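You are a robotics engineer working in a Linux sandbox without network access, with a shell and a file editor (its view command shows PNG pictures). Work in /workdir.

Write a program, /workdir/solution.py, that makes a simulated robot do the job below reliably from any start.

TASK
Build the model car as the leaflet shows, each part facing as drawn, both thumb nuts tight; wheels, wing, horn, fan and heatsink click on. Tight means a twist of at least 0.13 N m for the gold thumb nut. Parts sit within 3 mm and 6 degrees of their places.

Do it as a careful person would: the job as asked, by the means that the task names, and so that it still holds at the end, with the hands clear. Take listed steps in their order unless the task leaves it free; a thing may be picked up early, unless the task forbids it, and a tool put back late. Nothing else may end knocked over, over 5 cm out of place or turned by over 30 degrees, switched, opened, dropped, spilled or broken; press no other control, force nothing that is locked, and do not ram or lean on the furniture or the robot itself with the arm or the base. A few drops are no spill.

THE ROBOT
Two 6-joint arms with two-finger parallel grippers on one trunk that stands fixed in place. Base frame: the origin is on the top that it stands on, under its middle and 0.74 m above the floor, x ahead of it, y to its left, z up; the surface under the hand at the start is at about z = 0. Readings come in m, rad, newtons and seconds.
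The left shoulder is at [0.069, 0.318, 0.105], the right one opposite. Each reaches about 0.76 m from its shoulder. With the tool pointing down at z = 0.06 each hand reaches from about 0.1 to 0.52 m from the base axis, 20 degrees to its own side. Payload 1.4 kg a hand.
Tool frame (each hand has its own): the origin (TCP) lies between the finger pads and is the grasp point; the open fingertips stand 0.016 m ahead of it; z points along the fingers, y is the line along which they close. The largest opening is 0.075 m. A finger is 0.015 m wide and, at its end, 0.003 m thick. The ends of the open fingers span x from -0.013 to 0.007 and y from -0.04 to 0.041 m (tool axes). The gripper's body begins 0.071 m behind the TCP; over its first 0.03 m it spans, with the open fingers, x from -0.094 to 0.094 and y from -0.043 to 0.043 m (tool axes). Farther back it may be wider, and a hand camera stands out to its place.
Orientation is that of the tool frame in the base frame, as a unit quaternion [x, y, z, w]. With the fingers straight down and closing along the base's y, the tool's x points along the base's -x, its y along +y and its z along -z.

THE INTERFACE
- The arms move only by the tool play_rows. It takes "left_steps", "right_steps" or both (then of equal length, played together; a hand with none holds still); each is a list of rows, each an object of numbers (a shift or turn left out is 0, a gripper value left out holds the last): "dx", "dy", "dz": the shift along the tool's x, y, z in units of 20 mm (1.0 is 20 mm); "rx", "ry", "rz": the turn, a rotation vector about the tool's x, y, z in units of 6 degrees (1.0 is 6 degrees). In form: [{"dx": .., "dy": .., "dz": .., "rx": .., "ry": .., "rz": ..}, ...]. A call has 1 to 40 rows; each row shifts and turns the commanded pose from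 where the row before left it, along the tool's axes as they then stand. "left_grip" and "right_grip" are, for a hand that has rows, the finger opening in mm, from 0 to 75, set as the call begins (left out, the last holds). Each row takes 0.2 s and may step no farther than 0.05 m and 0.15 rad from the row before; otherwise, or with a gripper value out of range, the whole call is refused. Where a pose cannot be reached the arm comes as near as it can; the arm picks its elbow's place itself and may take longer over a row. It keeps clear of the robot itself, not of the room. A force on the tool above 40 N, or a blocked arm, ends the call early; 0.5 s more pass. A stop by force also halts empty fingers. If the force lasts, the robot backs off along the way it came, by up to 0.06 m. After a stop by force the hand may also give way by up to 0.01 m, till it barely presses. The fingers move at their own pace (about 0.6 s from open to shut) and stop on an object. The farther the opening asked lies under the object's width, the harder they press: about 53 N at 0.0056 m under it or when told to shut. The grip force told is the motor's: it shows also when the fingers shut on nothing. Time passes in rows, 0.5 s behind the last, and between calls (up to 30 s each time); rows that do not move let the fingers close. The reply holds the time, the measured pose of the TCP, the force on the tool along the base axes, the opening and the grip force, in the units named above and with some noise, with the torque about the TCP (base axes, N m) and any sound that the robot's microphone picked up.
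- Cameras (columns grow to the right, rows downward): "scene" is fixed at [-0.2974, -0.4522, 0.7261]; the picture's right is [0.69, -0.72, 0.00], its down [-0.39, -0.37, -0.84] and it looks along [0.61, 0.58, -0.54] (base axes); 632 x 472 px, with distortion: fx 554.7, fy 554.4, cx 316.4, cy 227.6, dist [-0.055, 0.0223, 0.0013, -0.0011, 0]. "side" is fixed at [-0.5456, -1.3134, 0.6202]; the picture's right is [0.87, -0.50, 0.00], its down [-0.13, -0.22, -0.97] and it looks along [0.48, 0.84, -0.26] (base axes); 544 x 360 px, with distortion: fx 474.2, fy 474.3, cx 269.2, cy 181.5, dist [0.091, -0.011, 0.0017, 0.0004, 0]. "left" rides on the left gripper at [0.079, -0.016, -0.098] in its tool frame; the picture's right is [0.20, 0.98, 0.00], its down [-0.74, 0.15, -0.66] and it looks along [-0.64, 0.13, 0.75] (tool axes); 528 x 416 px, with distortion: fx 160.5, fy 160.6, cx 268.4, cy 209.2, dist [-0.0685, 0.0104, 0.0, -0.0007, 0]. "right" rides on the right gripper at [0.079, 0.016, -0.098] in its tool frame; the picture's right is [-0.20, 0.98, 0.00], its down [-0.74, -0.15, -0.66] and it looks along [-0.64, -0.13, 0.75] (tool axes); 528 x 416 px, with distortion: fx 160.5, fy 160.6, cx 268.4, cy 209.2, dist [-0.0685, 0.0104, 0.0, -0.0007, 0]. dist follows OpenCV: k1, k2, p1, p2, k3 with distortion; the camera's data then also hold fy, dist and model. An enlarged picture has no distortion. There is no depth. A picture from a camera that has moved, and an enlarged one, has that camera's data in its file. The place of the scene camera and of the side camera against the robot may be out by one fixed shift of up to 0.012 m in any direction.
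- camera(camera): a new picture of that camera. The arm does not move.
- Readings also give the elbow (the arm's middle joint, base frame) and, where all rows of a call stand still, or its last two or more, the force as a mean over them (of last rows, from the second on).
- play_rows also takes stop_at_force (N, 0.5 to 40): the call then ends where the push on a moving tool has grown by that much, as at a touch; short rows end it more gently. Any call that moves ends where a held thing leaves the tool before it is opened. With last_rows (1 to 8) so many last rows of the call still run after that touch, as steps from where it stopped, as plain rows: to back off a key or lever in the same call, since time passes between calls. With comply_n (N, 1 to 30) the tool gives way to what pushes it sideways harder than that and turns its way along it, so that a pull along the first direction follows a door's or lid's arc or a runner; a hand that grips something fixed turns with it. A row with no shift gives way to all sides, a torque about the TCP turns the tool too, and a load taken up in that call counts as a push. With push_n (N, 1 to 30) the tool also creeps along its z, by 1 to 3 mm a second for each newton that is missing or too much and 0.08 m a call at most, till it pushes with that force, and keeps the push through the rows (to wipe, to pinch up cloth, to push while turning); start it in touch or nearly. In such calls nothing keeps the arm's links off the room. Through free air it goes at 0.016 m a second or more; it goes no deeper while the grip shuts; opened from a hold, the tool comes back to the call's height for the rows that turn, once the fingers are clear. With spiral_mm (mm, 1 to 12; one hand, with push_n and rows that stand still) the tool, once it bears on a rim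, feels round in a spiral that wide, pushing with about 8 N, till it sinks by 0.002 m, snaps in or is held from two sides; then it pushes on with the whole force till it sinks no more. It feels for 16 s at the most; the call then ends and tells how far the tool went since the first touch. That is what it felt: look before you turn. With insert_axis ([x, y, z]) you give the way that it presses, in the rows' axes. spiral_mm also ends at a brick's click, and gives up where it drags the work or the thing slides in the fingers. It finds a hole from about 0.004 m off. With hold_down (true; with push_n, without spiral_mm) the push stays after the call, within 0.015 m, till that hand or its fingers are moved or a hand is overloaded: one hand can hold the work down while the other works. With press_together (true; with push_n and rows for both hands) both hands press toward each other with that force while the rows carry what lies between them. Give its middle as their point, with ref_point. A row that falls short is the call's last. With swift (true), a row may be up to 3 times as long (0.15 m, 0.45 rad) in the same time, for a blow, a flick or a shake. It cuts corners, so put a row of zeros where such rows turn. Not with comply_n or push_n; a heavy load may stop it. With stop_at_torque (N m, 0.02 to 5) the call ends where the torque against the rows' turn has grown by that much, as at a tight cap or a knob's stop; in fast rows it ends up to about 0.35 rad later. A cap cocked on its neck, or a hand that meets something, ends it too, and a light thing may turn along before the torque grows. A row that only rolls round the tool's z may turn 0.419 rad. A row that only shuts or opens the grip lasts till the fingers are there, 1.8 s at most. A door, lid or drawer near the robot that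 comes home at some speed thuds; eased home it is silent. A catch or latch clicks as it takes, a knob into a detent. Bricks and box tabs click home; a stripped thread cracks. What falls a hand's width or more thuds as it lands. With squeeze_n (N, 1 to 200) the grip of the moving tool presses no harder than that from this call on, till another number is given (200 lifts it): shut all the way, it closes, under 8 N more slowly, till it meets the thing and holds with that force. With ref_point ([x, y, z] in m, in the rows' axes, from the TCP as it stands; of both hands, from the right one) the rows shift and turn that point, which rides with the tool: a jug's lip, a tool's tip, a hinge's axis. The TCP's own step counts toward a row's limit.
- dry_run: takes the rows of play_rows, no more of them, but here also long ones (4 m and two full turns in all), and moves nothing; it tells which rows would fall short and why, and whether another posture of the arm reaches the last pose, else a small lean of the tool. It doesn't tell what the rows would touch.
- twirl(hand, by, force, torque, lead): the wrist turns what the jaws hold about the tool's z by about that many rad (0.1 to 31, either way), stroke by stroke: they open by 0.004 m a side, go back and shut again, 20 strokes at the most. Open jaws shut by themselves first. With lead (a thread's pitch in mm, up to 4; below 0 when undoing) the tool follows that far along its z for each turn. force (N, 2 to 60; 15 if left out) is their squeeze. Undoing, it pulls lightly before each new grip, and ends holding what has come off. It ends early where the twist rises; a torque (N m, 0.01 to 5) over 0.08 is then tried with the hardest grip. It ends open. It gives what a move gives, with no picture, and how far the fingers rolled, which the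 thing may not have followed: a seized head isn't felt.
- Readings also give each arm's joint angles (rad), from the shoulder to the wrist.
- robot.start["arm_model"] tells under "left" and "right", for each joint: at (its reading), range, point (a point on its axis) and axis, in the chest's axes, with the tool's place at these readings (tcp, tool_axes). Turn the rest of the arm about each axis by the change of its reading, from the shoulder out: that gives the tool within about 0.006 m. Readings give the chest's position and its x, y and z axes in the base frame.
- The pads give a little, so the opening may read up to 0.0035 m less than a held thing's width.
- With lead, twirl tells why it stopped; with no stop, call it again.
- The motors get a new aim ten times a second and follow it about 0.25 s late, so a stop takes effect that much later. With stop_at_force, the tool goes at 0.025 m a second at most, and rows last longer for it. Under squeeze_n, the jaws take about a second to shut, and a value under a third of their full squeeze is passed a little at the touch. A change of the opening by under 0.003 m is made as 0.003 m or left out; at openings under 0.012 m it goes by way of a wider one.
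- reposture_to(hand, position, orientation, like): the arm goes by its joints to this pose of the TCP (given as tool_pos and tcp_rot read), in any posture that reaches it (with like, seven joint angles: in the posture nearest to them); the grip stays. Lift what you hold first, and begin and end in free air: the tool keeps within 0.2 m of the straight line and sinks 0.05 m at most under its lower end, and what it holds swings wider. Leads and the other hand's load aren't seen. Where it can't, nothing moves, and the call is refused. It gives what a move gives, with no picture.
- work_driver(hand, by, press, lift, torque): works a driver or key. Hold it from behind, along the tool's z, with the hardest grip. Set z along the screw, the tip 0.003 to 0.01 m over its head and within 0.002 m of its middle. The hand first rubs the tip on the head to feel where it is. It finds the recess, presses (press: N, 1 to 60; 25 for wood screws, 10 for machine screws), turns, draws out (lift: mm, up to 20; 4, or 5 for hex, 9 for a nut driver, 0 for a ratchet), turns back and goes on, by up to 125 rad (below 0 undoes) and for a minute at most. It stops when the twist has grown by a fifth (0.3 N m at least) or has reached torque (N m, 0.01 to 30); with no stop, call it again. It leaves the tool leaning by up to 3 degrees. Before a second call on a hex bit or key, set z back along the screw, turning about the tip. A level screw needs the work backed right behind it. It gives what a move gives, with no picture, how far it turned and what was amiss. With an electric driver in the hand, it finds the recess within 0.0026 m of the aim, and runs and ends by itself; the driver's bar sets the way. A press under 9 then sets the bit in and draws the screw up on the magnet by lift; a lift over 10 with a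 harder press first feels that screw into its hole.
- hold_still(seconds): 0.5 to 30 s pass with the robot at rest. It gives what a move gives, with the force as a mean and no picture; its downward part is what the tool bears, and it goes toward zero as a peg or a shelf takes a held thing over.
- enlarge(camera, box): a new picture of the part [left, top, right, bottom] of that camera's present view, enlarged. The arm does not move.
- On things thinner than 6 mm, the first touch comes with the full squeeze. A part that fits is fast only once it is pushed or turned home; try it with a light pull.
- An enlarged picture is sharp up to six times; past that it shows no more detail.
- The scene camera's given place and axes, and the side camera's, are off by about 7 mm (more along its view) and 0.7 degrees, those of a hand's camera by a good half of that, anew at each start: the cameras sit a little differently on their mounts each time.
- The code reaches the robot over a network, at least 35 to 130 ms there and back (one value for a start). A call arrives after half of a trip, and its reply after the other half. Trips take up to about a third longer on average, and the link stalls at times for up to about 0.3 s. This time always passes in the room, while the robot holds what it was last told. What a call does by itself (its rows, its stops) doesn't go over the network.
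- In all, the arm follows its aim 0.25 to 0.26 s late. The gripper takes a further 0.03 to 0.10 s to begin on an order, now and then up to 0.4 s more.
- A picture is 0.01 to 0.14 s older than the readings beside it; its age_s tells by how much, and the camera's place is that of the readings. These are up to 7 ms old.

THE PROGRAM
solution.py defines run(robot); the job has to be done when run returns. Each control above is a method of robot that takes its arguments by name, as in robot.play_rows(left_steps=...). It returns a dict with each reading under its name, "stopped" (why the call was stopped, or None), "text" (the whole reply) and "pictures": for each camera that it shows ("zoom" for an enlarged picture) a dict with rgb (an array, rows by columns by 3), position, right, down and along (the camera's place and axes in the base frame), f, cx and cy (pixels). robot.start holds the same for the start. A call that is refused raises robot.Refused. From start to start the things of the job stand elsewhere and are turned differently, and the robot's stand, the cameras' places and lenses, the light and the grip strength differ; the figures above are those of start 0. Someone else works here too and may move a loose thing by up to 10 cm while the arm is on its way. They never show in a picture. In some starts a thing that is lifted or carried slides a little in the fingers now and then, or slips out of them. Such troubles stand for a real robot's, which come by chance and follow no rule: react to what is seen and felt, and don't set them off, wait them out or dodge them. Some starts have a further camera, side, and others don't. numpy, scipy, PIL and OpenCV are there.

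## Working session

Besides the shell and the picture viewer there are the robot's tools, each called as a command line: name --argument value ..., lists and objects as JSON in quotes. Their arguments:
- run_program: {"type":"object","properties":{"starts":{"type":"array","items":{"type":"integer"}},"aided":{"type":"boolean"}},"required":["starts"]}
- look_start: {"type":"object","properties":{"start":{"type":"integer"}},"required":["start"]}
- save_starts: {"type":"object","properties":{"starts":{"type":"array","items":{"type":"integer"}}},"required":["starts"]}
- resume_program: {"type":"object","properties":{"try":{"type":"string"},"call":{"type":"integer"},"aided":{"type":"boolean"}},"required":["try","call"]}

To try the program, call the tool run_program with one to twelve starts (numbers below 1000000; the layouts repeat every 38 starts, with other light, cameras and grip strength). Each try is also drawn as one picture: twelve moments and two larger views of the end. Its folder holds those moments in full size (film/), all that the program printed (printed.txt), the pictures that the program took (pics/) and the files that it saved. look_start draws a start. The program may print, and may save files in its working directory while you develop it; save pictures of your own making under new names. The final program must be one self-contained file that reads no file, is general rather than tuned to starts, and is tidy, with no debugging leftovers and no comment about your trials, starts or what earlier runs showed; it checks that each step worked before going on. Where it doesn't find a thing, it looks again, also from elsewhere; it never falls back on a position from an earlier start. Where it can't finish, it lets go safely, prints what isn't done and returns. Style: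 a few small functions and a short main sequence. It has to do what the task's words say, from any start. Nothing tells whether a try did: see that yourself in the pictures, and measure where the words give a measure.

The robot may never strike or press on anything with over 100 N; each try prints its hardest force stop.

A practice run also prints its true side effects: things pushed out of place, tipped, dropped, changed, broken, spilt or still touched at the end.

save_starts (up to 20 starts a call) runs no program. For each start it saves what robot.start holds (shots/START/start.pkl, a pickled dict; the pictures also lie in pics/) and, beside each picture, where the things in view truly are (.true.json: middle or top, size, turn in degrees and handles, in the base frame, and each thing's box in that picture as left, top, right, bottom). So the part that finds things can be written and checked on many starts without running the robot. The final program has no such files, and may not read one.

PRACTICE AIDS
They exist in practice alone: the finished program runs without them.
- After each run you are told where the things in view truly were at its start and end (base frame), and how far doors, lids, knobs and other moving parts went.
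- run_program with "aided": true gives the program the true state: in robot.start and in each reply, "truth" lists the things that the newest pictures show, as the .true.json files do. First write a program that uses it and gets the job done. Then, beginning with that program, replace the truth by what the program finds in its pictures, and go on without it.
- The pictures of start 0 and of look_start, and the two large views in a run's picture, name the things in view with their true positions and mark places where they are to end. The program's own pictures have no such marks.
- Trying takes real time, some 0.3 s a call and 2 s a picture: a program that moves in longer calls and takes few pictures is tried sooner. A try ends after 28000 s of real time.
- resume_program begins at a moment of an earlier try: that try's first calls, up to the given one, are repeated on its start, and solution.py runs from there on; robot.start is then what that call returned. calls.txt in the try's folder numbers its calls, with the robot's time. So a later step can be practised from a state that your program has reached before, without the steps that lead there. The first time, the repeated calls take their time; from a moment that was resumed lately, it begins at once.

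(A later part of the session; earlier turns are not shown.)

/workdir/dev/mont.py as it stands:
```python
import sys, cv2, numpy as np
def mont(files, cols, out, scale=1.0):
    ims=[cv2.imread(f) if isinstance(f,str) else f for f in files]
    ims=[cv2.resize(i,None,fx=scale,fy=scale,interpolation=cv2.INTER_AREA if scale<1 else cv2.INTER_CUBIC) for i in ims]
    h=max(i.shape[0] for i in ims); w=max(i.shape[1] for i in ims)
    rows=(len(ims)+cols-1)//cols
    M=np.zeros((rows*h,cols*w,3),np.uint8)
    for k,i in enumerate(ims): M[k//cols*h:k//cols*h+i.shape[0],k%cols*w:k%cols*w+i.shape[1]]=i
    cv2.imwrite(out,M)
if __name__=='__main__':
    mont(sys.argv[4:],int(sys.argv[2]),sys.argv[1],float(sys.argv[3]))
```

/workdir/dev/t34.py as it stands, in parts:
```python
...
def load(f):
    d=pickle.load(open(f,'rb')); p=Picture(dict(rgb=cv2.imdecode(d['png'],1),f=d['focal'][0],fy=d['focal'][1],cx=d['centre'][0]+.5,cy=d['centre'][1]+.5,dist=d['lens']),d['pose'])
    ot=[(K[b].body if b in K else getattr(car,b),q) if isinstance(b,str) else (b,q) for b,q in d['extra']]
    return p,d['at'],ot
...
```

```bash
cd /workdir; cat dev/src/30_models* dev/src/70_survey*; cat dev/at
```

```text
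# ---------------------------------------------------------------- the kit and the bench
# The world frame lies on the bench under the middle of the chassis: x away from the robot, y to the car's front.

PAINTS = dict(any=(np.nan,) * 3, skip=(np.nan,) * 3, table=(170, 170, 170), deck=(62, 62, 66), black=(45, 45, 48),
              rim=(135, 137, 145), blue=(25, 90, 165), steel=(np.nan,) * 3, rotor=(np.nan,) * 3, wood=(160, 120, 70), white=(185, 182, 172),
              red=(165, 35, 42), yellow=(205, 165, 40), green=(50, 130, 70), orange=(205, 100, 48), gold=(165, 125, 45),
              purple=(110, 45, 150), lime=(160, 185, 45), foam=(70, 70, 76))
DECK, FRONT, REAR, AXLE, STAND_END = 33.0, 112.0, -155.0, 54.0, -87.0
HERE, UP = np.eye(4), np.array([0, 0, 1.0])
PLATE = np.array([(40, -198), (57.5, -92), (57.5, 91.5), (42, 182), (-42, 182), (-57.5, 91.5), (-57.5, -92), (-40, -198)])


def chassis():
    solids = prism(PLATE, DECK - 2.5, DECK, "deck")
    for bay in (-28, -7, 48, 96), (31, -42, 36, 42), (31, 14, 28, 38), (31, 68, 22, 42), (2, -126, 42, 32):
        solids += rim(*bay, np.add([(0, 0), (0, 5.6), (2.3, 8), (2.3, 0)], (0, DECK)), "rim")
    for y in 52, -66:
        solids += rod(-28, y, 4.8, DECK, DECK + 23.8, "blue") + rod(-28, y, 2.5, DECK + 23.8, DECK + 38.6, "steel")
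    solids += rod(46, -82, 5.7, DECK, DECK + 16.1, "black") + hole(46, -82, 2.75, DECK + 16.1)
    solids += mirrored(rod(30, 160, 6.9, DECK, DECK + 14, "black") + hole(30, 160, 3.75, DECK + 14))
    solids += mirrored(rod(25, -188, 5.3, DECK, DECK + 62, "black") + rod(25, -188, 2.9, DECK + 62, DECK + 70.2, "black"))
    for y in FRONT, REAR:
        solids += mirrored(box(50, y, 6, 15, DECK, DECK + 28, "blue") + across(
            y, AXLE, rod(0, 0, 5.85, 53, 64, "blue") + rod(0, 0, 7.25, 64, 69.7, "steel") + rod(0, 0, 3, 69.7, 85, "steel")))
    solids += across(REAR, AXLE, rod(0, 0, 21.5, -39, -33, "white") + rod(0, 0, 3.4, -47, 47, "steel"))
    solids += mirrored(prism(np.array([(9, 95.9), (47, 99.9), (47, 102.1), (9, 98.1)]), DECK + 8.4, DECK + 10.6, "skip"))
    solids += box(0, FRONT, 94, 11.5, DECK + 10, DECK + 13.4, "black") + box(0, -0.5, 131.3, 174.5, 0, DECK - 3.5, "wood")
    return solids + mirrored(box(62, 70, 8, 30, DECK - 3.5, DECK + 3, "skip") + box(62, -70, 8, 30, DECK - 3.5, DECK + 3, "skip"))


def racks():
    solids = box(90, -326, 150, 135, 0, 4, "wood") + box(-145, 0, 28, 120, 0, 2, "wood")
    solids += [solid for x in (50, 130) for y in (-271, -311, -340, -380) for solid in box(x, y, 28, 5, 4, 12, "white")]
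    return solids + box(-145, 35, 27, 8, 2, 10, "white") + box(-145, -35, 27, 8, 2, 10, "white")


def surroundings():
    """Room that the hands keep out of: the leaflet, the walls, the corner with the mug, and the neighbouring job."""
    leaflet = along_x([(-210, 0), (205, 0), (205, 1), (-210, 1)], 156, 353, "any")[0].corners
    ridge = leaflet + (0, 0, 267) + np.where(leaflet[:, :1] < 200, (131, 0, 0), 0)
    return ([Solid(leaflet[[0, 1, 5, 4]], ridge[[0, 1, 5, 4]], "any")] + box(403, 0, 100, 2400, 0, 900, "any")
            + box(0, 560, 1400, 100, 0, 900, "any") + rod(265, 420, 42, 0, 102, "any") + box(265, 365, 40, 45, 10, 92, "any")
            + rod(292, -422, 36, 0, 205, "any") + box(-20, -600, 200, 160, 0, 12, "any")
            + box(-10, -850, 230, 380, 0, 90, "any") + box(240, -850, 240, 440, 0, 330, "any"))


TABLE, CHASSIS = Body(box(-50, -300, 820, 1640, -30, -0.01, "table")), Body(chassis())
RACKS, ROOM, UNDER_DECK = Body(racks()), Body(surroundings()), Body(prism(PLATE, -100, 100, "skip"))
ROD_RACK = Body(box(85, 310, 60, 150, 0, 5, "wood") + [solid for y in (260, 310, 360) for solid in rod(85, y, 8, 5, 22, "wood")])


class Part:
    """A part of the kit. Its own frame lies in its underside; it goes home along that frame's -z.

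    seat: its pose on the car. folds: in how many turns about z it looks the same. grips: (point, closing axis, width).
    entry: how far from its seat it first meets the car. fastening: how it is made fast. tints: the colours that give it away.
    slot: its pose in a rack. drop: how far from its seat it may be let go. lean: how far the hand may tilt there.
    caught: how near its seat it has surely entered. sighted: how often it is tried by sight alone, before its depth is felt."""

    def __init__(self, name, solids, seat, folds, grips, entry, fastening, tints, slot=None, drop=0, lean=180, caught=None, sighted=1):
        self.name, self.body, self.seat, self.entry, self.fastening = name, Body(solids), seat, entry, fastening
        self.caught, self.thin, self.sighted = caught or entry - min(4, entry / 3), self.body.high[0] < 7, sighted
        self.tints, self.slot, self.drop, self.folds = tints.split(), slot, drop, turn("z", np.arange(folds) * 2 * np.pi / folds)
        self.pose, self.lost_at, self.skin, self.frame = slot, None, self.body.skin(9), 12 + 1.1 * min(self.body.radius, 55)
        self.stuck = self.placed = self.fast = self.fitted = False
        self.body.name = name  #DEV
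        self.grips, self.lean = grips, lean
        self.find_grasps([0], 12)

    def find_grasps(self, skews, pace):
        """Lists the poses of the hand on the part. Fingers that close on it askew can only take it to another place on the bench."""
        rows = []
        for (point, axis, width), flip, pitch, depth, skew in itertools.product(self.grips, (0, np.pi), rad(np.arange(0, 360, pace)), (6, 10, 13), rad(skews)):
            frame = turn("z", np.pi / 2) if axis == "x" else HERE if axis == "y" else turn("x", np.arctan2(axis[2], axis[1]))
            frame = turn("z", skew) @ frame @ turn("y", pitch) @ turn("z", flip)
            if (flip == 0 or len(self.folds) % 2 or any(point[:2])) and not (skew and frame[2, 2] > -0.4):
                awkward = (np.arccos(-frame[2, 2]) / 0.8) ** 2 + (depth - 6) ** 2 / 30 + norm(point[:2]) / 15 + 12 * np.sqrt(abs(skew))
                rows.append((shift(*point) @ frame @ shift(3 - 0.4 * depth, 0, -depth), width, awkward + max(0, width - 53) / 2.5, skew))
        grasps, widths, awkward, skews = (np.array(column, float) for column in zip(*rows))
        fits = np.zeros(len(rows), bool)
        for wider in range(14):
            untried = ~fits & (widths < 68) & ((skews != 0) | (wider == 0))
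            hands = carry(grasps[untried] @ shift(z=[[0], [-8]]), hand_at(widths[untried] + 3))
            fits[untried] = clearance([(self.body, HERE)], hands, HAND_BALLS[:, 3]).min((0, 2)) > 0
            widths[~fits] += 3
        self.grasps, self.widths, self.awkward, self.skews = grasps[fits], widths[fits], awkward[fits], skews[fits]
        self.blind = np.maximum(0, 7 - 18 * unit(carry(self.grasps, [(79, 0, -98)])[:, 0])[:, 2])
        self.final = (-self.grasps[:, 2, 2] > np.cos(rad(self.lean + 1))) & (self.skews == 0)

    @property
    def middle(self):
        return carry(self.pose, [self.body.middle])[0]

    @property
    def racked(self):
        return self.slot is not None and gap(self.pose, self.slot)[0] < 25 and self.pose[:3, 2] @ self.slot[:3, 2] > 0.9

    def lose(self, place):
        self.pose, self.lost_at, self.placed = None, place, False


def heatsink():
    def arch(y):
        return np.sqrt(19.6 ** 2 - y ** 2) - 11.4

    fins = [solid for y in np.arange(-3.5, 4) * 3.98 for solid in box(0, y, 30, 1.4, arch(y) - 1, 17, "blue")]
    ys = np.linspace(-14.6, 14.6, 5)
    return fins + [solid for a, b in zip(ys, ys[1:]) for solid in along_x(
        [(a, arch(a) - 1.5), (b, arch(b) - 1.5), (b, arch(b)), (a, arch(a))], -15, 15, "blue")]


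def kit():
    """The parts in the leaflet's order."""
    servo = filleted(1, box(0, 0, 20, 40, 0, 28, "black")) + box(0, 0, 20.3, 40.3, 8.5, 20, "red") + rod(0, 10, 3, 28, 34, "gold")
    controller = filleted(1.2, box(0, 0, 34, 40, 0, 20, "green")) + rim(0, 0, 29, 29, [(0, 20), (0, 22), (2.4, 24), (2.4, 20)], "green")
    motor = box(0, 0, 40, 30, 0, 14, "black") + across(0, 26, rod(0, 0, 18, -25, 25, "steel") + rod(0, 0, 16, 25, 27.5, "black")
                                                       + rod(0, 0, 1.5, -34, -25, "steel") + rod(0, 0, 8, -41, -34, "gold"))
    battery = filleted(2, box(0, 0, 46, 94, 0, 24, "orange")) + box(0, 0, 37, 86.5, 24, 24.1, "black")
    corner = np.array([(14, 12), (12, 14), (-12, 14), (-14, 12)])
    fan = prism(np.r_[corner, -corner], 0, 12, "black") + hole(0, 0, 12.35, 12, "rotor")
    horn = rod(0, 0, 8, 0, 11, "purple") + hole(0, 0, 3.4, 11)
    horn += prism(np.array([(-24, -2.4), (-6, -4.4), (-6, 4.4), (-24, 2.4)]), 7.8, 11, "purple")
    side = np.array([(62, -18.5), (62, 6), (41, 17.3), (21, 23.3)])
    bumper = prism(np.r_[side, [(0, 25.2)], side[::-1] * (-1, 1)], 0, 15, "foam") + mirrored(hole(30, 0, 7.5, 15))
    end = 8.5 * np.c_[np.cos(np.linspace(0, np.pi, 7)), np.sin(np.linspace(0, np.pi, 7))] + (0, 60.5)
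    strap = prism(np.r_[end, -end], 0, 4, "red") + hole(0, 59, 2.9, 4) + hole(0, -59, 2.9, 4)
    nut = rod(0, 0, 6.5, 0, 4.7, "gold") + rod(0, 0, 11, 4.7, 14, "gold") + hole(0, 0, 3, 14)
    wing = box(0, 1.7, 140.6, 37.6, 0, 2.5, "lime") + along_x([(-17, 0), (-18.2, 2.8), (-26.2, 14.4), (-27.8, 13.2)], -70.3, 70.3, "lime")
    wing += mirrored(along_x([(-26.8, 0), (20.4, 0), (20.4, 8), (-1.3, 21.5), (-28.5, 21.5)], 70.3, 72.5, "lime") + hole(25, 0, 3.25, 2.5))
    aerial = rod(0, 0, 2.2, 0, 105.5, "orange") + rod(0, 0, 3, 105.5, 112, "black")
    post = rod(0, 0, 3.42, 0, 70, "blue") + rod(0, 0, 6.45, 47.4, 50.2, "blue")
    wheel = rod(0, 0, 28.6, 0, 2, "black", 29) + rod(0, 0, 29, 2, 23, "black") + rod(0, 0, 29, 23, 25, "black", 28.6)
    wheel += hole(0, 0, 22.15, 0, "white") + hole(0, 0, 22.15, 25, "white")
    parts = [
        Part("servo", servo, shift(31, 68, DECK), 1, [((0, 0, 19), "x", 20), ((0, 0, 19), "y", 40)], 8, "", "dark red"),
        Part("receiver", filleted(1.5, box(0, 0, 26, 36, 0, 17, "yellow")), shift(31, 14, DECK), 2,
             [((0, 0, 12.5), "x", 26), ((0, 0, 12.5), "y", 36)], 8, "", "yellow", drop=2),
        Part("speed controller", controller, shift(31, -42, DECK), 2, [((0, 0, 15), "x", 34), ((0, 0, 15), "y", 40)], 8, "", "green"),
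        Part("motor", motor, shift(2, -126, DECK), 1, [((0, 0, 26), "y", 36), ((0, 0, 32), "x", 52.5)], 8, "", "grey yellow dark"),
        Part("battery", battery, shift(-28, -7, DECK), 2, [((0, y, 15), "x", 46) for y in (0, 14, 30)], 8, "", "orange dark"),
        Part("fan", fan, shift(31, -42, DECK + 20), 4, [((0, 0, 10), "x", 28)], 4, "click", "dark orange"),
        Part("horn", horn, shift(31, 78, DECK + 28), 1, [((0, 0, 7), "y", 16)], 6, "click", "purple", caught=3, sighted=0),
        Part("heatsink", heatsink(), shift(2, -126, DECK + 37.3), 2, [((0, 0, 11), "x", 30), ((0, 0, 10), "y", 29.2)], 7, "click", "blue",
             sighted=3),
        Part("bumper", bumper, shift(0, 160, DECK), 1, [((0, 3.3, 8), "y", 43.7)], 14, "", "grey dark"),
        Part("strap", strap, shift(-28, -7, DECK + 24), 2, [((0, y, 3), "x", 17) for y in (0, 56)], 15, "", "red", shift(-145, 0, 10), 4)]
    parts += [Part("thumb nut", nut, shift(-28, y, DECK + 27.4), 24, [((0, 0, 9.5), "y", 22)], 11, "thread", "yellow", lean=0) for y in (52, -66)]
    parts += [Part("wing", wing, shift(0, -188, DECK + 62), 1, [((0, -22.8, 9), (0, 4, 3), 2.2), ((71.4, -10, 13), "x", 2.2), ((-71.4, -10, 13), "x", 2.2)],
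                   8, "poke", "lime", lean=35.5),
              Part("aerial", aerial, shift(46, -82, DECK), 24, [((0, 0, z), "y", 4.4) for z in (50, 70, 90)], 16, "", "orange",
                   shift(85, 260, 5), sighted=0)]
    parts += [Part("body post", post, shift(x, 160, DECK), 24, [((0, 0, z), "y", 6.9) for z in (35, 65)], 14, "", "blue",
                   shift(85, y, 5), sighted=0) for x, y in ((30, 310), (-30, 360))]
    for out, x in (-1, 50), (1, 130):
        facing = turn("y", out * np.pi / 2)
        parts += [Part("wheel", wheel, shift(out * 65.3, y, AXLE) @ facing, 24, [((24, 0, 12.5), (0, 0, 1), 25), ((0, 0, 12.5), "y", 58)],
                       15, "pinch", "dark", shift(x - out * 12.5, slot, 34) @ facing, 5, caught=7.5, sighted=5) for y, slot in ((FRONT, -291), (REAR, -360))]
    return parts


# ---------------------------------------------------------------- finding the parts

HUES = dict(green=(-175, -116), lime=(-116, -85), yellow=(-88, -56), orange=(-54, -10), red=(-14, 22), purple=(30, 90), blue=(100, 165))
SHADES = dict(dark=(0, 0.46), grey=(0.17, 0.62), metal=(0.36, 0.9))
TINTS = dict(black="dark", foam="grey", steel="metal", gold="yellow", rotor="orange", **{name: name for name in HUES})
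NEAR, FAR = np.array([-385, -520, -50]), np.array([345, 510, 200])  # corners of the stretch of bench to be searched
SIGHT = 330


def tints(rgb):
    """Which of these colours, given as shares of the bench's own, have each tint."""
    tones, value = np.log(rgb + 0.06), rgb.max(-1)
    colour = tones[..., 0] - tones[..., 1] + 1j * (tones[..., 2] - tones[..., 1])
    hue, strength = np.angle(colour, deg=True), np.abs(colour)
    masks = {name: (strength > 0.33) & (hue > low) & (hue < high) for name, (low, high) in HUES.items()}
    masks.update({name: (strength < 0.28) & (value > low) & (value < high) for name, (low, high) in SHADES.items()})
    masks["metal"] |= (strength < 0.28) & (value > 1.15)
    return masks


def bare_bench(picture, scene):
    """Where a picture should show nothing but the bench. Notes the colour that the bench has there."""
    grid = np.mgrid[1:picture.size[1]:4, 1:picture.size[0]:4][::-1].transpose(1, 2, 0)
    bare = (cast(scene, picture.pose[:3, 3], picture.rays(grid))[1] == "table").reshape(grid.shape[:2])
    bare = cv2.erode(cv2.resize(bare.astype(np.uint8), tuple(picture.size), interpolation=cv2.INTER_NEAREST), np.ones((5, 5))) > 0
    colours = picture.rgb[bare] if bare.sum() > 500 else picture.rgb.reshape(-1, 3)
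    picture.white = np.median(colours[colours.sum(1) >= np.median(colours.sum(1))], 0)
    return bare


def suspects(picture, scene):
    """Sharp blots of colour on the bench that nothing known accounts for: their tint and their place in the picture."""
    bare, found = bare_bench(picture, scene), []
    steep = cv2.morphologyEx(logarithm(picture.tones()), cv2.MORPH_GRADIENT, np.ones((3, 3))).max(2) > 0.2
    masks = tints(picture.rgb / picture.white)
    for tint in *HUES, "dark", "grey":
        mask = cv2.morphologyEx((masks[tint] & bare & (steep | (tint != "grey"))).astype(np.uint8), cv2.MORPH_CLOSE, np.ones((5, 5) if tint == "grey" else (3, 3)))
        _, _, stats, middles = cv2.connectedComponentsWithStats(mask)
        for area, pixel in zip(stats[1:, cv2.CC_STAT_AREA], middles[1:]):
            point = picture.on_level(pixel, 8)
            far = norm(point - picture.pose[:3, 3])
            size = area * (far / picture.focal[0]) ** 2
            if far < SIGHT and picture.inside(pixel, 10) and not outside(point, NEAR, FAR)[0] and area > 5 and size > (20 if tint in HUES else 120):
                found.append((tint, pixel))
    return found


def showing(picture, part, pose, others):
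    """Points of a picture at which a part should show, its paint at each, and what share of the part they are."""
    corners = picture.pixels(carry(pose, part.body.corners))
    grid = np.stack(np.meshgrid(*np.linspace(corners.min(0), corners.max(0), 36).T), -1).reshape(-1, 2)
    eye, rays = picture.pose[:3, 3], picture.rays(grid)
    reach, paints, _ = cast([(part.body, pose)], eye, rays)
    shown = picture.inside(grid) & (reach < cast(others, eye, rays)[0])
    return grid[shown], paints[shown], shown.sum() / max(1, np.isfinite(reach).sum())


def likeness(picture, part, pose, others):
    """How well a picture has a part's colours where they should be; less if little of the part is in view."""
    pixels, paints, share = showing(picture, part, pose, others)
    if len(pixels) < 20:
        return 0.0
    masks = tints(sample(picture.rgb, pixels[None])[0] / picture.white)
    proper = {paint: masks[TINTS[paint]][paints == paint] for paint in TINTS if (paints == paint).sum() > 8}
    least = min((hits.mean() / 0.38 for hits in proper.values() if len(hits) > 0.015 * len(paints)), default=1)
    if "rotor" in proper and pose[2, 3] < 10 and clearance([(UNDER_DECK, HERE)], pose[None, :3, 3], 0)[0] < 0:
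        least = 0.42  # in the deck's shade the rotor doesn't show, and everything looks black
    plain = np.concatenate([hits for paint, hits in proper.items() if paint != "rotor"] + [[0.5]])
    return plain.mean() ** 2 * min(1, least) * min(1, 0.4 + share)


def merit(picture, part, pose, share, others):
    """How well a part matches a picture by the share of its edges and, less so for the sake of glare, by its colours."""
    return share * (0.35 + 0.65 * likeness(picture, part, pose, others))


def recognise(picture, part, points, radius, others, level=1.2):
    """The likeliest pose of a part that lies near one of these points and about level with the bench; and how well it matches."""
    yaws = np.arange(0, 359 / len(part.folds), 360 / (24 if part.body.radius < 45 else 48))
    turns = turn("z", rad(yaws)) @ shift(*-part.body.middle[:2])
    guesses = [guess for point in points for guess in search(picture, part.body, shift(*point[:2]) @ turns, radius, others)]
    best = 0.0, None
    for _, guess in sorted(guesses, key=lambda entry: -entry[0])[:3 + len(points)]:
        pose, _, share = fit(picture, part.body, guess, spread(4, 4, level, 0.3, 0.3, 8), others, (3, 2, 1), 6)
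        if (clearance(others[1:], carry(pose, part.skin) + (0, 0, 1 - pose[2, 3]), 0) < 0).mean() < 0.2:
            best = max(best, (share * likeness(picture, part, pose, others), pose), key=lambda entry: entry[0])
    return best


def examine(cell, arm, least_shown):
    """Looks closely at whatever the hand's camera shows that could be a missing part. Gives the picture, and the places
    that are worth another look."""
    wide, leads = arm.picture(), []
    show("wide", wide)  #DEV
    for tint, pixel in suspects(wide, cell.view(arm)):
        parts = {part.name: part for part in cell.parts if part.pose is None and tint in part.tints}.values()
        others, point = cell.view(arm), wide.on_level(pixel, 8)[0]
        if not parts or cast(others, wide.pose[:3, 3], wide.rays(pixel))[1][0] != "table":
            continue
        picture = arm.picture(point, 20 + 1.2 * max(part.body.radius for part in parts))
        bare_bench(picture, others)
        results = [(*recognise(picture, part, wide.on_level(pixel, part.body.middle[2]), 14 + 0.4 * part.body.radius, others), part)
                   for part in parts]
        match, pose, part = max(results, key=lambda result: result[0])
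        log("  suspect", tint, point, [(r[2].name, round(float(r[0]), 2)) for r in results], step_of(pose) * DEG if match else ""); show(f"{tint}_{part.name}_{match:.2f}", picture, part.body if match else None, pose, others)  #DEV
        if match > 0.28 and showing(picture, part, pose, others)[2] > least_shown:
            part.pose = pose
        elif match > 0.13 or tint in HUES:
            leads.append(point)
    return wide, leads


def peek(cell, end):
    """Looks under one end of the deck from low down. The shade there hides colours, so every place is tried."""
    places = np.array([(x, end * y, 12.0) for x in (-45, -15, 15, 45) for y in range(102, 200, 28)])
    missing = [part for part in cell.parts if part.pose is None]
    floor = max((part.body.high[2] for part in missing), default=0) - 10
    views = [(arm, *view) for arm in cell.arms if missing for view in cell.viewpoints(arm, places, (130, 300), floor, 20, floor + 70)]
    if not views:
        return
    arm, q, _ = max(views, key=lambda view: view[2].sum())
    cell.travel(arm, q, 75, [layer(floor)])
    picture = arm.picture(places.mean(0), 85)
    cell.sight(arm, picture)
    bare_bench(picture, cell.view(arm))
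    show("peek", picture, CHASSIS, HERE, [entry for entry in cell.view(arm) if entry[0] is not CHASSIS])  #DEV
    while missing:
        others = cell.view(arm)
        match, pose, part = max(((*recognise(picture, part, places, 18, others, 0.3), part) for part in missing), key=lambda result: result[0])
        log("  peek", end, arm.name, picture.pose[:3, 3], part.name, match, step_of(pose) * DEG if match else ""); show(f"peek_{part.name}_{match:.2f}", picture, part.body if match else None, pose, others)  #DEV
        if match < 0.23 or showing(picture, part, pose, others)[2] < 0.5:
            break
        part.pose = pose
        missing.remove(part)


def survey(cell, wanted, near=None):
    """Looks over the bench, first near a point if one is given, till the wanted parts are found."""
    points = np.array([(x, y, 8.0) for x in range(NEAR[0], FAR[0], 20) for y in range(NEAR[1], FAR[1], 20)])
    points = points[clearance([(CHASSIS, HERE), (RACKS, HERE), (ROD_RACK, HERE), (ROOM, HERE), *cell.robot_body()], points, 0) > 2]
    worth, chances = np.where(outside(points, CHASSIS.low, CHASSIS.high) < 30, 3.0, 1.0), np.full(len(points), 3.0)
    if near is not None:
        worth *= 1 + 30 * np.exp(-norm(points - near, axis=1) / 80)
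    for count in range(45):
        for end in (1, -1) if count % 8 == 2 and (count > 2 or near is not None and outside(near[None], CHASSIS.low, CHASSIS.high)[0] < 40) else ():
            with suppress(Trouble):
                peek(cell, end if near is None else end * np.sign(near[1]))
        if all(part.pose is not None for part in wanted):
            return
        targets = cell.random.choice(len(points), 400, p=worth / worth.sum())
        views = [(arm, q, seen) for arm in cell.arms for q, seen in cell.viewpoints(arm, points[targets], (120, SIGHT / 1.3), 42, 20)]
        if not views:
            continue
        arm, q, _ = max(views, key=lambda view: view[2].sum() * (1 if view[0] is cell.busy else 0.7))
        worth[targets[~np.any([seen for _, _, seen in views], 0)]] *= 0.7
        try:
            cell.travel(arm, q, 75, [layer(42)])
        except Trouble:
            continue
        wide, leads = examine(cell, arm, 0.55 - count / 70)
        seen = visible(wide, points, cell.view(arm), SIGHT - 10)
        log("view", arm.name, seen.sum(), worth[seen].sum() / worth.sum(), (worth > 0.9).sum(), [part.name for part in wanted if part.pose is None])  #DEV
        worth[seen] *= 0.03
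        close = (norm(points[:, None] - np.reshape(leads, (-1, 3)), axis=2) < 25).any(1)
        worth[close] = np.maximum(worth[close], 1.5 * chances[close])
        chances[close] -= 1
    if any(part.pose is None for part in wanted[:1]):
        raise Impasse(f"the {wanted[0].name} is nowhere to be seen")


#!/bin/bash
# at run from to : log lines between these calls
d=$(ls -d /workdir/runs/*$1* | tail -1)
awk -v a=$2 -v b=$3 '{n=substr($1,2)+0} n>=a && n<=b' $d/log.txt | grep -v "stops so far" | grep -v "${X:-suspect\|\] view \|sight \|direct \|CMP}" | sed 's/  */ /g; s/\[ /[/g; s/ t[0-9]* c[0-9]*\]/]/; s/; the commanded pose.*\] F/ F/' | cut -c1-${W:-140} | head -${N:-50}
```

```bash
cd /workdir; N=60 W=200 dev/at 050_start248 615 700; echo; ls runs/050_start248 | head; ls runs/050_start248/dbg 2>/dev/null | wc -l
```

```text
[617] in hand 0.71 [0.06 -0.09 -0.11 -0.24 -0.05 0.01]
[618] aligned [-0.04 -0.18 16.21 -0.09 -0.05 0.09]
[619] entering [-0.15 -0.36 14.63 -0.08 0.24 0.02]
[621] bore 5 moved [-0.16 -0.73 -5.43] 0.76 F [0.6, -0.5, 2.7]
[623] in hand 0.7 [-0.05 0.04 0.18 -0.26 -0.3 0.03]
[623] pushed [0.19 0.72 1.84 0.12 -0.29 -0.03]
[627] INSPECT strap [0.75 0.74 0.74 0.74] 0.71 [0.22 0.74 0.74 -0.04 0.33 0.01]
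[627] FITTED strap
[627] plan thumb nut left total 11.56 [-222.36 -248.91] way [0. 0. 38.] width 22.0 tilt 48.0 skew 0.0 cost 10.32
[632] look thumb nut [0.29 0.31 0.27] [0.77 -1.4 -2.59 -0.17 0.79 -1.43] at [255.24 279.07 -2.59 -0.28 0.76 15.81]
[633] ease [-0.11 5.23 8.31]
[636] ease [-0.68 8.43 15.02]
[636] TROUBLE something is in the way of the left hand 
[636] plan thumb nut left total 11.81 [-138.41 161.73] way [0. 0. 38.] width 22.0 tilt 48.0 skew 0.0 cost 10.82
[642] look thumb nut [0.01 0.01 -0.03] [0.51 9.24 0.25 0.01 0.05 -0.39] at [253.22 288.11 0.25 0.01 0.05 15.42]
[642] TROUBLE the thumb nut is not where it was 
[655] plan thumb nut left total 9.88 [-239.19 -247.19] way [0. 0. 38.] width 22.0 tilt 48.0 skew 0.0 cost 6.95
[658] NOTE left stopped in row 9 (left hand): the force on the tool passed its limit at 40 N (the readings are from after the stop) F [-0.5, -0.2, -0.1]
[658] TROUBLE the left arm was stopped on its way 
[659] plan thumb nut left total 9.88 [-169.67 227.03] way [0. 0. 38.] width 22.0 tilt 48.0 skew 0.0 cost 6.95
[665] look thumb nut [0.01 0.02 -0.03] [-5.21 -17.01 -1.3 0.2 0.07 -0.83] at [259.24 264.77 -1.3 0.18 0.1 16.59]
[665] TROUBLE the thumb nut is not where it was 
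[686] NOTE left stopped in row 9 (left hand): the force on the tool passed its limit at 53 N (the readings are from after the stop) F [-7.6, -2.8, -4.0]

calls.txt
ck0050_bearings.pkl
ck0159_survey.pkl
ck0180_over_servo.pkl
ck0199_placed_servo.pkl
ck0201_done_servo.pkl
ck0221_over_receiver.pkl
ck0238_placed_receiver.pkl
ck0239_done_receiver.pkl
ck0289_over_speed_controller.pkl
0
```

```bash
cd /workdir; N=70 W=200 dev/at 050_start245 60 260
```

```text
[160] peek 1 left [-260.97 234.94 63.8 ] heatsink 0.0 
[163] peek -1 left [-289.85 -143.48 77.61] heatsink 0.0 
[172] dislodge servo 13.4 inf None
[172] plan servo left total 12.55 [-167.57 -110.43] way [0. 0. 38.] width 35.0 tilt 51.0 skew -30.0 cost 14.73
[179] look servo [0.13 0.12 0.02] [1.11 0.69 -3.48 -0.34 0.12 -1.41] at [196.58 417.65 -3.48 -0.34 0.12 -2.19]
[179] TROUBLE the servo is not where it was 
[250] peek 1.0 left [-261.51 208.33 82.45] servo 0.0 
[255] peek -1.0 right [-63.91 -355.69 73.03] servo 0.0 [-4.89 -115.22 0.29 0.06 -0.13 -83.43]
```

```bash
cd /workdir; ls runs/050_start248 | grep -v "^ck" | head -20; ls runs/050_start248/* -d | grep -i "063[0-9]\|064[0-9]" | head -20;  N=70 W=200 dev/at 050_start245 260 480 | head -60
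```

```text
calls.txt
film
film.png
log.txt
pics
printed.txt
solution.py
trace.pkl
v001_fingers.jpg
v001_fingers.pkl
v002_sight.jpg
v002_sight.pkl
v003_sight.jpg
v003_sight.pkl
v004_sight.jpg
v004_sight.pkl
v005_sight.jpg
v005_sight.pkl
v006_fingers.jpg
v006_fingers.pkl
runs/050_start248/ck0636_trouble.pkl
runs/050_start248/ck0642_trouble.pkl
[311] peek 1.0 left [-213.23 241.93 79.16] servo 0.0 
[316] peek -1.0 right [-97.86 -363.37 72.15] servo 0.0 [-10.24 -128.38 0.07 -0.16 0.06 -62.48]
[425] peek 1.0 left [-168.28 247.46 77.01] servo 0.0 
[430] peek -1.0 right [-155.81 -421.15 78.5 ] servo 0.0 [-10.76 -123.11 0.21 0.12 0.15 11.33]
[471] drag servo left 99.22 push [-42.43 -42.43 0. ] z [0.46 0.79 -0.41]
[471] stroke servo left 101.7 push [-115.91 -31.06 0. ] entry [0. 0. 0.] grasp [0. 59.06 12.57] axis [0.05 -0.2 0.98] hand [0.93 0.29 -0.2 ]
[471] drag servo left 96.68 push [-135.23 -36.23 0. ] z [0.4 0.7 -0.59]
[471] stroke servo left 91.67 push [-135.23 -36.23 0. ] entry [0. 0. 0.] grasp [0. 57. 13.] axis [0.05 -0.2 0.98] hand [0.97 0.26 0. ]
[471] dislodge servo inf 99.22 bumper
[471] plan bumper left total 9.79 [-128.27 -277.18] way [0. 0. 38.] width 43.7 tilt 24.0 skew 0.0 cost 5.05
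[476] look bumper [0.49 0.49 0.47] [1.03 0.88 -1.56 0.31 -0.57 -0.44] at [11.17 410.46 -1.56 0.61 -0.31 69.12]
```

```bash
cd /workdir; cat dev/src/45_dev.py; cat dev/devrun.py | head -150; cat dev/full
```

```text
import time, os, pickle  #DEV
np.set_printoptions(precision=2, suppress=True, linewidth=220)  #DEV
DEG, DEVS = np.array([1, 1, 1, 57.296, 57.296, 57.296]), dict(n=0, t=0, calls=0, file=None, save=True)  #DEV
def log(*a):  #DEV
    if DEVS["file"] is None: DEVS["file"] = open("log.txt", "w") if "runs" in os.getcwd() else __import__("sys").stdout  #DEV
    __import__("builtins").print(f"[{DEVS['calls']} t{DEVS['t']:.0f} c{time.process_time():.0f}]", *[round(float(x), 2) if isinstance(x, (float, np.floating)) else x for x in a], file=DEVS["file"], flush=True)  #DEV
def show(tag, picture, body=None, pose=None, others=(), more=()):  #DEV
    if not DEVS["save"]: return  #DEV
    im = (255 * (picture.rgb[..., ::-1] / 255.) ** .75).astype(np.uint8).copy()  #DEV
    for (b, p, ot), col in zip(([(body, pose, others)] if body else []) + list(more), [(0, 255, 0), (255, 0, 255), (0, 255, 255)] * 9):  #DEV
        o = Outline(picture, b, p, ot, 4)  #DEV
        for u in o.pixels: im[int(round(u[1])), int(round(u[0]))] = col  #DEV
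    DEVS["n"] += 1; name = f"v{DEVS['n']:03d}_{tag}".replace(" ", "_"); cv2.putText(im, name, (3, 12), 0, .42, (0, 255, 255), 1); cv2.imwrite(name + ".jpg", im, [1, 92])  #DEV
    pickle.dump(dict(png=cv2.imencode(".png", picture.rgb)[1], pose=picture.pose, lens=picture.lens, focal=picture.focal, centre=picture.centre, at=pose, extra=[(k if k else b, q) for b, q in others for k in [{id(TABLE): 'TABLE', id(CHASSIS): 'CHASSIS', id(RACKS): 'RACKS', id(ROD_RACK): 'ROD_RACK', id(ROOM): 'ROOM'}.get(id(b), getattr(b, 'name', None))]]), open(name + ".pkl", "wb"))  #DEV
def note_reply(arm, options, before=None, chunk=None):  #DEV
    if DEVS['save'] and before is not None: pickle.dump(dict(call=DEVS['calls'], arm=arm.name, before=before, cmd=solve(chunk), q=arm.q, options=options, load=arm.load and arm.load.name, force=arm.reply[arm.name + '_contact_force'], stopped=arm.reply['stopped']), open('trace.pkl', 'ab'))  #DEV
    r = arm.reply; DEVS["t"] = r["time_s"]  #DEV
    odd = [l for l in r["text"].split("\n") if l and not l.startswith(("left_", "right_", "time_s", "chest", "left joints", "right joints", "stops so far"))]  #DEV
    if odd or r["stopped"]: log("  NOTE", arm.name, r["stopped"], odd, "F", r[arm.name + "_contact_force"])  #DEV
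def note_settle(arm, goal):  #DEV
    if DEVS.get("settle"): log("    settle", (arm.tool - goal)[:3, 3], gap(arm.tool, goal)[1])  #DEV
def checkpoint(cell, tag):  #DEV
    if DEVS["save"]: pickle.dump(cell, open(f"ck{DEVS['calls']:04d}_{tag}.pkl".replace(" ", "_"), "wb"))  #DEV
"""Dev harness: counts calls, saves and restores checkpoints."""
import sys, pickle, traceback, os
sys.path.insert(0,'/workdir/dev')
import car
from car import *
car.print=lambda *a:None
import time; T0=time.time(); LIMIT=5400
class Proxy:
    def __init__(s, robot): s._r=robot; s.start=robot.start; s.Refused=robot.Refused
    def __getattr__(s, k):
        if k.startswith('_'): raise AttributeError(k)
        f=getattr(s._r,k)
        def g(**a):
            DEVS['calls']+=1
            if time.time()-T0>LIMIT: log('TIMEOUT'); raise SystemExit
            return f(**a)
        return g
    def __reduce__(s): return (type(None),())
def resume(robot, run, call):
    import glob
    f=glob.glob(f'/workdir/runs/{run}/ck{call:04d}_*.pkl')[0]
    cell=pickle.load(open(f,'rb')); cell.robot=Proxy(robot); DEVS['calls']=call
    refresh(cell)
    for a in cell.arms:
        a.robot=cell.robot; old=a.tool; a.take(robot.start)
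    return cell
def guard(f,*a):
    try: return f(*a)
    except Exception: log('CRASH',traceback.format_exc())
    except SystemExit:
        if f.__name__ in('install','recover'): raise
def startno(): return int(os.getcwd().split('start')[-1].split('_')[0])
def compare(cell):
    from mock import truth
    T=truth(startno())
    for p in cell.parts:
        if p.slot is not None: continue
        c=[t for t in T if t.name==p.name and t.pose is not None]
        if p.pose is None: log('CMP',p.name,'MISSING',[t.pose[:2,3] for t in c]); continue
        if not c: log('CMP',p.name,'no truth',p.pose[:3,3]); continue
        t=min(c,key=lambda t:norm(t.middle-p.middle)); log('CMP',p.name,p.middle-t.middle,gap(p.pose@p.folds,t.pose)[1].min())
def offline(run, tag):
    import glob
    f=sorted(glob.glob(f'/workdir/runs/*{run}*/ck*{tag}*.pkl'))[-1]; DEVS['save']=False
    cell=pickle.load(open(f,'rb')); refresh(cell); return cell
def refresh(cell):
    cell.strap=cell.parts[9]; cell.__dict__.setdefault('bench',HERE)
    for a in cell.arms:
        a.__dict__.setdefault('felt',None)
        if a.holding is False: a.holding=None
    for p,n in zip(cell.parts,kit()):
        for k,v in n.__dict__.items():
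            if k not in p.__dict__ or k not in ('pose','fitted','placed','fast','lost_at','dropped','stuck'): setattr(p,k,v)
def why(cell,arm,part,pose,way,slack=8,top=6,wanted=None):
    G=(pose@part.folds[:,None]@part.grasps); W=np.broadcast_to(part.widths,G.shape[:2]); m=np.ones(G.shape[:2],bool)&(True if wanted is None else wanted); G=G[m]; W=np.minimum(W[m]+slack,75)
    Q=np.array([arm.joints(shift(*o)@G) for o in along(np.array(way,float),12)]); ok=~np.isnan(Q[...,0]).any(0); print(arm.name,'reachable at 0:',(~np.isnan(Q[0,:,0])).sum(),'all way:',ok.sum(),'of',len(G))
    if not ok.any(): return
    sc=cell.scene(arm,part); Q=Q[:,ok]; G=G[ok]; W=W[ok]; R=np.array([arm.room(q,sc,W) for q in Q]); nf=arm.balls[:,4].nonzero()[0].size; R[...,nf:]-=3; best=R.min((0,2))
    names={id(TABLE):'TABLE',id(CHASSIS):'CHASSIS',id(RACKS):'RACKS',id(ROD_RACK):'ROD_RACK',id(ROOM):'ROOM',id(TRUNK):'TRUNK',id(FOOT):'FOOT'}
    for i in np.argsort(-best)[:top]:
        k,b=np.unravel_index(R[:,i].argmin(),R[:,i].shape); r=[arm.room(Q[k,i],[e],W[i])[b] for e in sc]; e=sc[np.argmin(r)]
        print('  room',best[i].round(1),'tilt',np.degrees(np.arccos(-G[i,2,2])).round(),'step',k,'ball',b,'finger' if b<nf else arm.balls[b,:3] if b<len(arm.balls) else 'arm',('SELF' if arm.room(Q[k,i],[],W[i])[b]<=min(r) else names.get(id(e[0]),getattr(e[0],'name','other'))),np.degrees(Q[k,i]).round(),'own',arm.room(Q[0,i],[(part.body,pose)],W[i]).min().round(1))
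def jac(q):
    T=links(q)[3]; J=np.zeros((6,6))
    for i in range(6):
        d=np.zeros(6); d[i]=1e-5; U=links(q+d)[3]
        J[:3,i]=(U-T)[:3,3]/1e-5/1000; J[3:,i]=Rotation.from_matrix(U[:3,:3]@T[:3,:3].T).as_rotvec()/1e-5
    return J
def tell(arm,tag=''):
    W=np.r_[arm.reply[arm.name+'_contact_force'],arm.reply[arm.name+'_ft_torque']]; e=solve(arm.command)-arm.q; tau=-jac(arm.q).T@W
    log(tag,'W',W,'e',e*1000,'tau',tau,'K',np.round(tau/e),'tool',arm.tool[:3,3],arm.reply.get('heard'))
def full(robot,first=0,cell=None):
    if cell is None:
        cell=Cell(Proxy(robot)); get_bearings(cell); checkpoint(cell,'bearings')
        try: survey(cell,cell.parts)
        except Trouble as t: log('TROUBLE',t)
        compare(cell); checkpoint(cell,'survey')
    bad=0
    for p in cell.parts[first:]:
        if not p.fitted and not guard(install,cell,p):
            log('GIVEUP',p.name); bad+=1
            if bad>1 or p.name in('battery','strap'): break
            guard(recover,cell)
            for q in cell.parts:
                if (p.name,q.name) in (('servo','horn'),('speed controller','fan'),('motor','heatsink')): q.fitted=True
            p.fitted=True
    for arm in cell.arms: cell.make_way(arm)
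    log('END',sum(p.fitted for p in cell.parts),'bad',bad,[p.name for p in cell.parts if not p.fitted][:1])
def prepass(robot):
    cell=Cell(Proxy(robot)); get_bearings(cell); checkpoint(cell,'bearings')
    try: survey(cell,cell.parts)
    except Trouble as t: log('TROUBLE',t)
    compare(cell); checkpoint(cell,'survey')
    for p in cell.parts:
        if p.slot is None: persist(cell,p,True)
    for p in cell.parts:
        if p.slot is None and p.stuck: persist(cell,p,True)
    log('END',[p.name for p in cell.parts if p.slot is None and (p.pose is None or hemmed_in(cell,p))])
def peeks(robot):
    cell=Cell(Proxy(robot)); get_bearings(cell); checkpoint(cell,'bearings')
    try: survey(cell,cell.parts)
    except Trouble as t: log('TROUBLE',t)
    compare(cell); checkpoint(cell,'survey')
    keep={p:p.pose for p in cell.parts}
    for k in range(2):
      for end in 1,-1:
        for p in cell.parts:
            if p.slot is None and p.pose is not None and outside(p.middle[None],CHASSIS.low,CHASSIS.high)[0]<25 and abs(p.middle[0])<70 and p.body.high[2]<26: p.pose=None
        if cell.parts[5].pose is not None and abs(cell.parts[5].pose[:2,3]).max()>330: cell.parts[5].pose=None
        guard(peek,cell,end)
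        for p in cell.parts: p.pose=keep[p]
    log('END')
#!/bin/bash
# freezes the present build for a batch and writes a wrapper that runs it whole
cd /workdir; python3 dev/build.py; d=/tmp/frozen/$(date +%H%M%S); mkdir -p $d; cp dev/car.py dev/devrun.py $d; sed -i "s#sys.path.insert(0,'/workdir/dev')#sys.path.append('/workdir/dev')#" $d/devrun.py
cat > solution.py <<F
import sys; sys.path.insert(0,'$d')
from devrun import *
def run(robot): guard(full,robot)
F
```

```bash
cd /workdir; ls runs/050_start248/*look_thumb*.jpg; ls runs/050_start245/*look_servo*.jpg;  N=50 W=200 dev/at 050_start245 480 760 | grep -v "in hand\|look bumper"| head -50
```

```text
runs/050_start248/v161_look_thumb_nut.jpg
runs/050_start248/v162_look_thumb_nut.jpg
runs/050_start248/v169_look_thumb_nut.jpg
runs/050_start248/v381_look_thumb_nut.jpg
runs/050_start248/v389_look_thumb_nut.jpg
runs/050_start248/v390_look_thumb_nut.jpg
runs/050_start248/v391_look_thumb_nut.jpg
runs/050_start248/v392_look_thumb_nut.jpg
runs/050_start248/v393_look_thumb_nut.jpg
runs/050_start248/v394_look_thumb_nut.jpg
runs/050_start248/v395_look_thumb_nut.jpg
runs/050_start248/v396_look_thumb_nut.jpg
runs/050_start248/v397_look_thumb_nut.jpg
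runs/050_start248/v398_look_thumb_nut.jpg
runs/050_start248/v399_look_thumb_nut.jpg
runs/050_start248/v400_look_thumb_nut.jpg
runs/050_start248/v401_look_thumb_nut.jpg
runs/050_start248/v402_look_thumb_nut.jpg
runs/050_start248/v403_look_thumb_nut.jpg
runs/050_start248/v404_look_thumb_nut.jpg
runs/050_start245/v103_look_servo.jpg
runs/050_start245/v320_look_servo.jpg
runs/050_start245/v344_look_servo.jpg
runs/050_start245/v345_look_servo.jpg
runs/050_start245/v347_look_servo.jpg
runs/050_start245/v348_look_servo.jpg
[491] gripped 41.9 of 43.7 opening 67.7 [0.17 -0.21 0.4 ]
[493] slid? 0.6 0.6 [-0.93 -0.05 -0.5 -0.12 -0.02 0.2 ]
[497] crept 3 {} moved [1.3 -1.74 -5.77] F [-2.2, 2.3, 1.5]
[500] drag servo left 96.68 push [-135.23 -36.23 0. ] z [0.4 0.7 -0.59]
[500] stroke servo left 91.67 push [-135.23 -36.23 0. ] entry [0. 0. 0.] grasp [0. 57. 13.] axis [0.05 -0.2 0.98] hand [0.97 0.26 0. ]
[500] dislodge servo inf 91.67 None
[507] look strap [0.77 0.77] [1.07 -0.61 -0.03 -0.01 0.07 0.14] at [-146.07 0.61 9.97 0.12 0.02 -179.86]
[513] look strap [0.78 0.78] [-0.37 -0.35 0.05 -0. 0.07 -0.22] at [-145.7 0.96 10.02 -0.23 -0.02 179.91]
[518] gripped 16.3 of 17.0 opening 41.0 [-0.57 0.19 -1.2 ]
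[523] look servo [0. -0.03] [0. 0. 0. 0. 0. 0.] at [205.15 489.9 0. 0. 0. 161.23]
[523] rake look [0. 0. 0.]
[526] rake 1 [0.17 0.38 -0.49 0.34 -0.09 0.06]
[529] rake 2 [0.02 -0.77 0.17 -0.15 -0.18 -0.06]
[531] rake 3 [2. -2.72 -0.51 -0.36 -0.2 0.26]
[540] crept 3 {} moved [-0.48 0.04 -4.2 ] F [-0.5, -0.3, 1.7]
[580] plan servo left total 9.28 [-277.24 -313.88] way [0. 0. 38.] width 40.0 tilt 48.0 skew 0.0 cost 7.28
[585] look servo [0.37 0.37 0.33] [0.41 -3.6 -1.2 0.49 -0.14 1.36] at [100.67 471.74 -1.2 0.53 0.08 51.09]
[592] look servo [0.41 0.41 0.39] [0.2 1.44 0.67 0.26 -0.01 1.08] at [99.68 472.79 -0.52 0.78 0.18 52.17]
[596] gripped 39.4 of 40.0 opening 58.0 [1.08 1.23 0.73]
[598] slid? 0.39 0.5 [-2.75 0.19 4.62 -0.24 4.34 -0.22]
[603] crept 3 {} moved [1.02 -4.34 -0.68] F [-0.6, 1.2, 5.8]
[606] plan servo left total 2.5 seat way [0. 0. 38.] width 40.0 tilt 12.0 skew 0.0 cost 2.5
[611] look servo [0.59 0.59 0.54] [-0.33 -1.7 -1.27 0.01 -0.13 -1.8 ] at [-277.54 -314.71 -1.27 -0.12 -0.1 -112.66]
[615] look servo [0.58 0.59 0.53] [0.18 0.13 0.35 -0.07 0.03 -0.05] at [-277.49 -314.92 -0.92 -0.14 -0.01 -112.7 ]
[625] gripped 39.0 of 40.0 opening 64.0 [0.63 -0.29 -0.15]
[640] aligned [-0.27 -0.24 10.27 -0.15 0.14 -0.29]
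[641] entering [0.4 0.15 7.38 0.02 0.01 0.23]
[643] bore 5 moved [-0.32 -0.05 -1.51] 0.35 F [2.0, 0.4, 3.9]
[645] pushed [0.01 0.13 0.03 -0.06 0.31 -0.08]
[649] INSPECT servo [0.45 0.45 0.45 0.46] 0.57 [0.65 0.17 -0.21 0.53 -0.9 0.32]
[650] FITTED servo
[650] plan receiver left total 5.9 seat way [0. 0. 38.] width 26.0 tilt 36.0 skew 0.0 cost 5.9
[655] look receiver [0.47 0.48 0.47] [-0.47 -2.16 1.47 -1.01 0.44 0.66] at [-146.67 439.37 1.47 -1.01 0.45 -1.38]
[661] look receiver [0.46 0.43 0.46] [0.24 1.27 -0.75 0.2 -0.2 -0.07] at [-146.4 440.62 0.69 -0.81 0.25 -1.46]
[671] gripped 24.6 of 26.0 opening 50.0 [0.43 0.32 0.22]
[673] slid? 0.55 0.61 [-0.31 -0.1 0.09 0.28 -0.09 -0.17]
[676] slid? 0.54 0.55 [-0.15 0.07 0.07 0.2 -0.26 0.28]
[678] slid? 0.49 0.55 [-0.84 0.29 2.3 -0.58 -2.05 0.31]
```

```bash
cd /workdir; python3 dev/mont.py /tmp/a.png 3 0.9 runs/050_start248/v161_look_thumb_nut.jpg runs/050_start248/v162_look_thumb_nut.jpg runs/050_start248/v169_look_thumb_nut.jpg runs/050_start245/v103_look_servo.jpg runs/050_start245/v320_look_servo.jpg $(ls runs/050_start245/v32[1-3]_rake.jpg | head -1); ls runs/050_start245/v31[0-9]*.jpg runs/050_start245/v32*.jpg | xargs -n1 basename | tr '\n' ' '
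```

```text
v310_wide.jpg v311_red_servo_0.00.jpg v312_red_servo_0.01.jpg v313_red_servo_0.29.jpg v314_look_bumper.jpg v315_look_bumper.jpg v316_hand_bumper.jpg v317_look_strap.jpg v318_look_strap.jpg v319_hand_strap.jpg v320_look_servo.jpg v321_rake.jpg v322_rake.jpg v323_rake.jpg v324_hand_strap.jpg v325_wide.jpg v326_red_servo_0.28.jpg v327_dark_servo_0.00.jpg v328_dark_servo_0.29.jpg v329_dark_servo_0.29.jpg 
```

View /tmp/a.png

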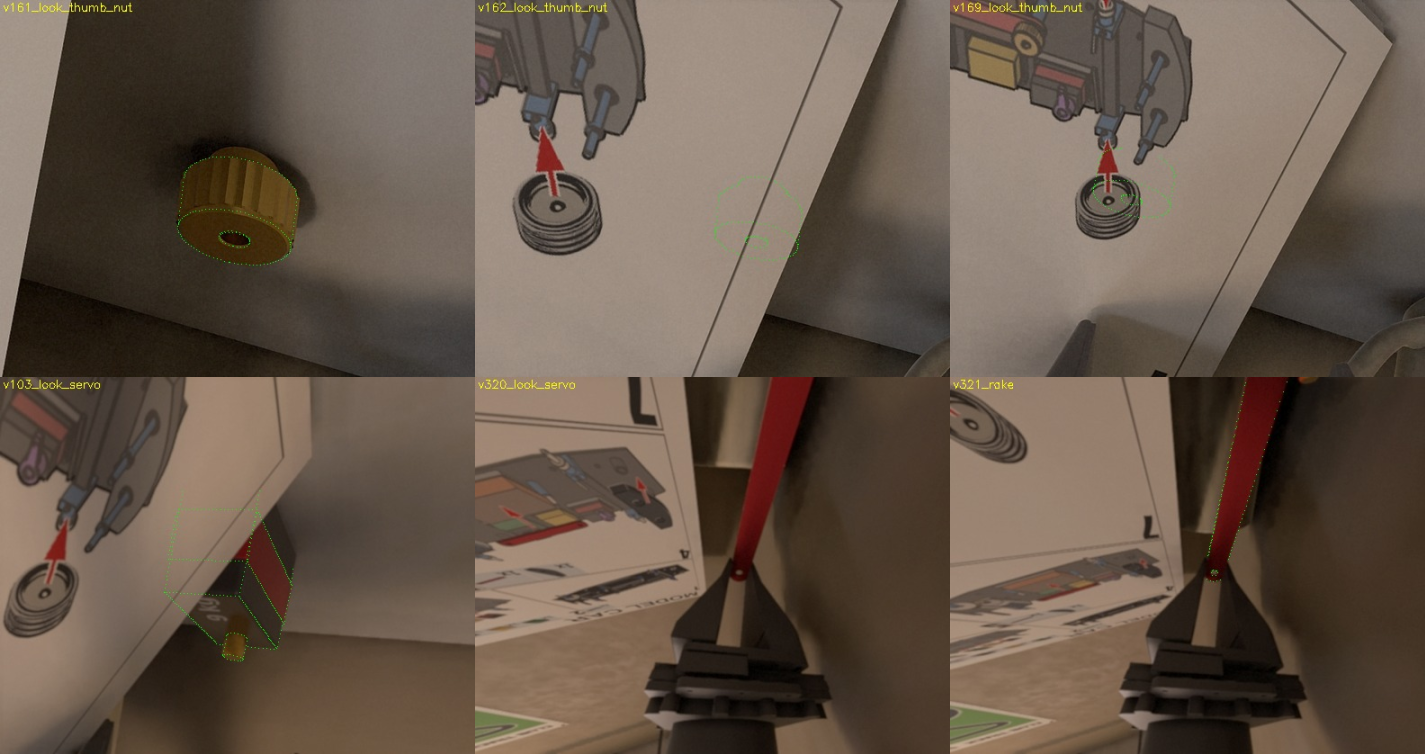

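```bash
cd /workdir; ls shots | tr '\n' ' '; python3 - <<'E'
import json,glob,collections
names=collections.Counter()
for d in sorted(glob.glob('shots/*'),key=lambda s:int(s.split('/')[-1])):
    T={}
    for f in glob.glob(d+'/pics/*.true.json'):
        j=json.load(open(f)); j=j if isinstance(j,list) else j.get('things',j)
        for t in j: T[t['name']]=t
    names.update(T.keys())
print(names)
print(json.dumps(list(T.values())[:2])[:800])
E
```

```text
0 1 10 11 12 13 14 15 16 17 18 19 2 20 21 22 23 24 25 26 27 28 29 3 30 31 32 33 34 35 36 37 38 39 4 5 6 7 8 9 Counter({'car motor': 40, 'green speed controller': 40, 'hardcase battery': 40, 'battery strap': 40, 'body post': 40, 'aerial tube': 40, 'gold thumb nut': 40, 'rear wing': 40, 'steering servo': 39, 'yellow receiver': 39, 'front bumper': 39, 'motor heatsink': 37, 'cooling fan': 36, 'steering horn': 35, 'car wheel': 20})
[{"name": "car motor", "centre": [0.208, -0.336, 0.022], "size": [0.036, 0.068, 0.044], "yaw": -119.0, "tilt": 0, "foot_top_z": [0.0, 0.044]}, {"name": "steering servo", "centre": [0.259, 0.186, 0.017], "size": [0.04, 0.02, 0.034], "yaw": 25.0, "tilt": 0, "foot_top_z": [0.0, 0.034]}]
```

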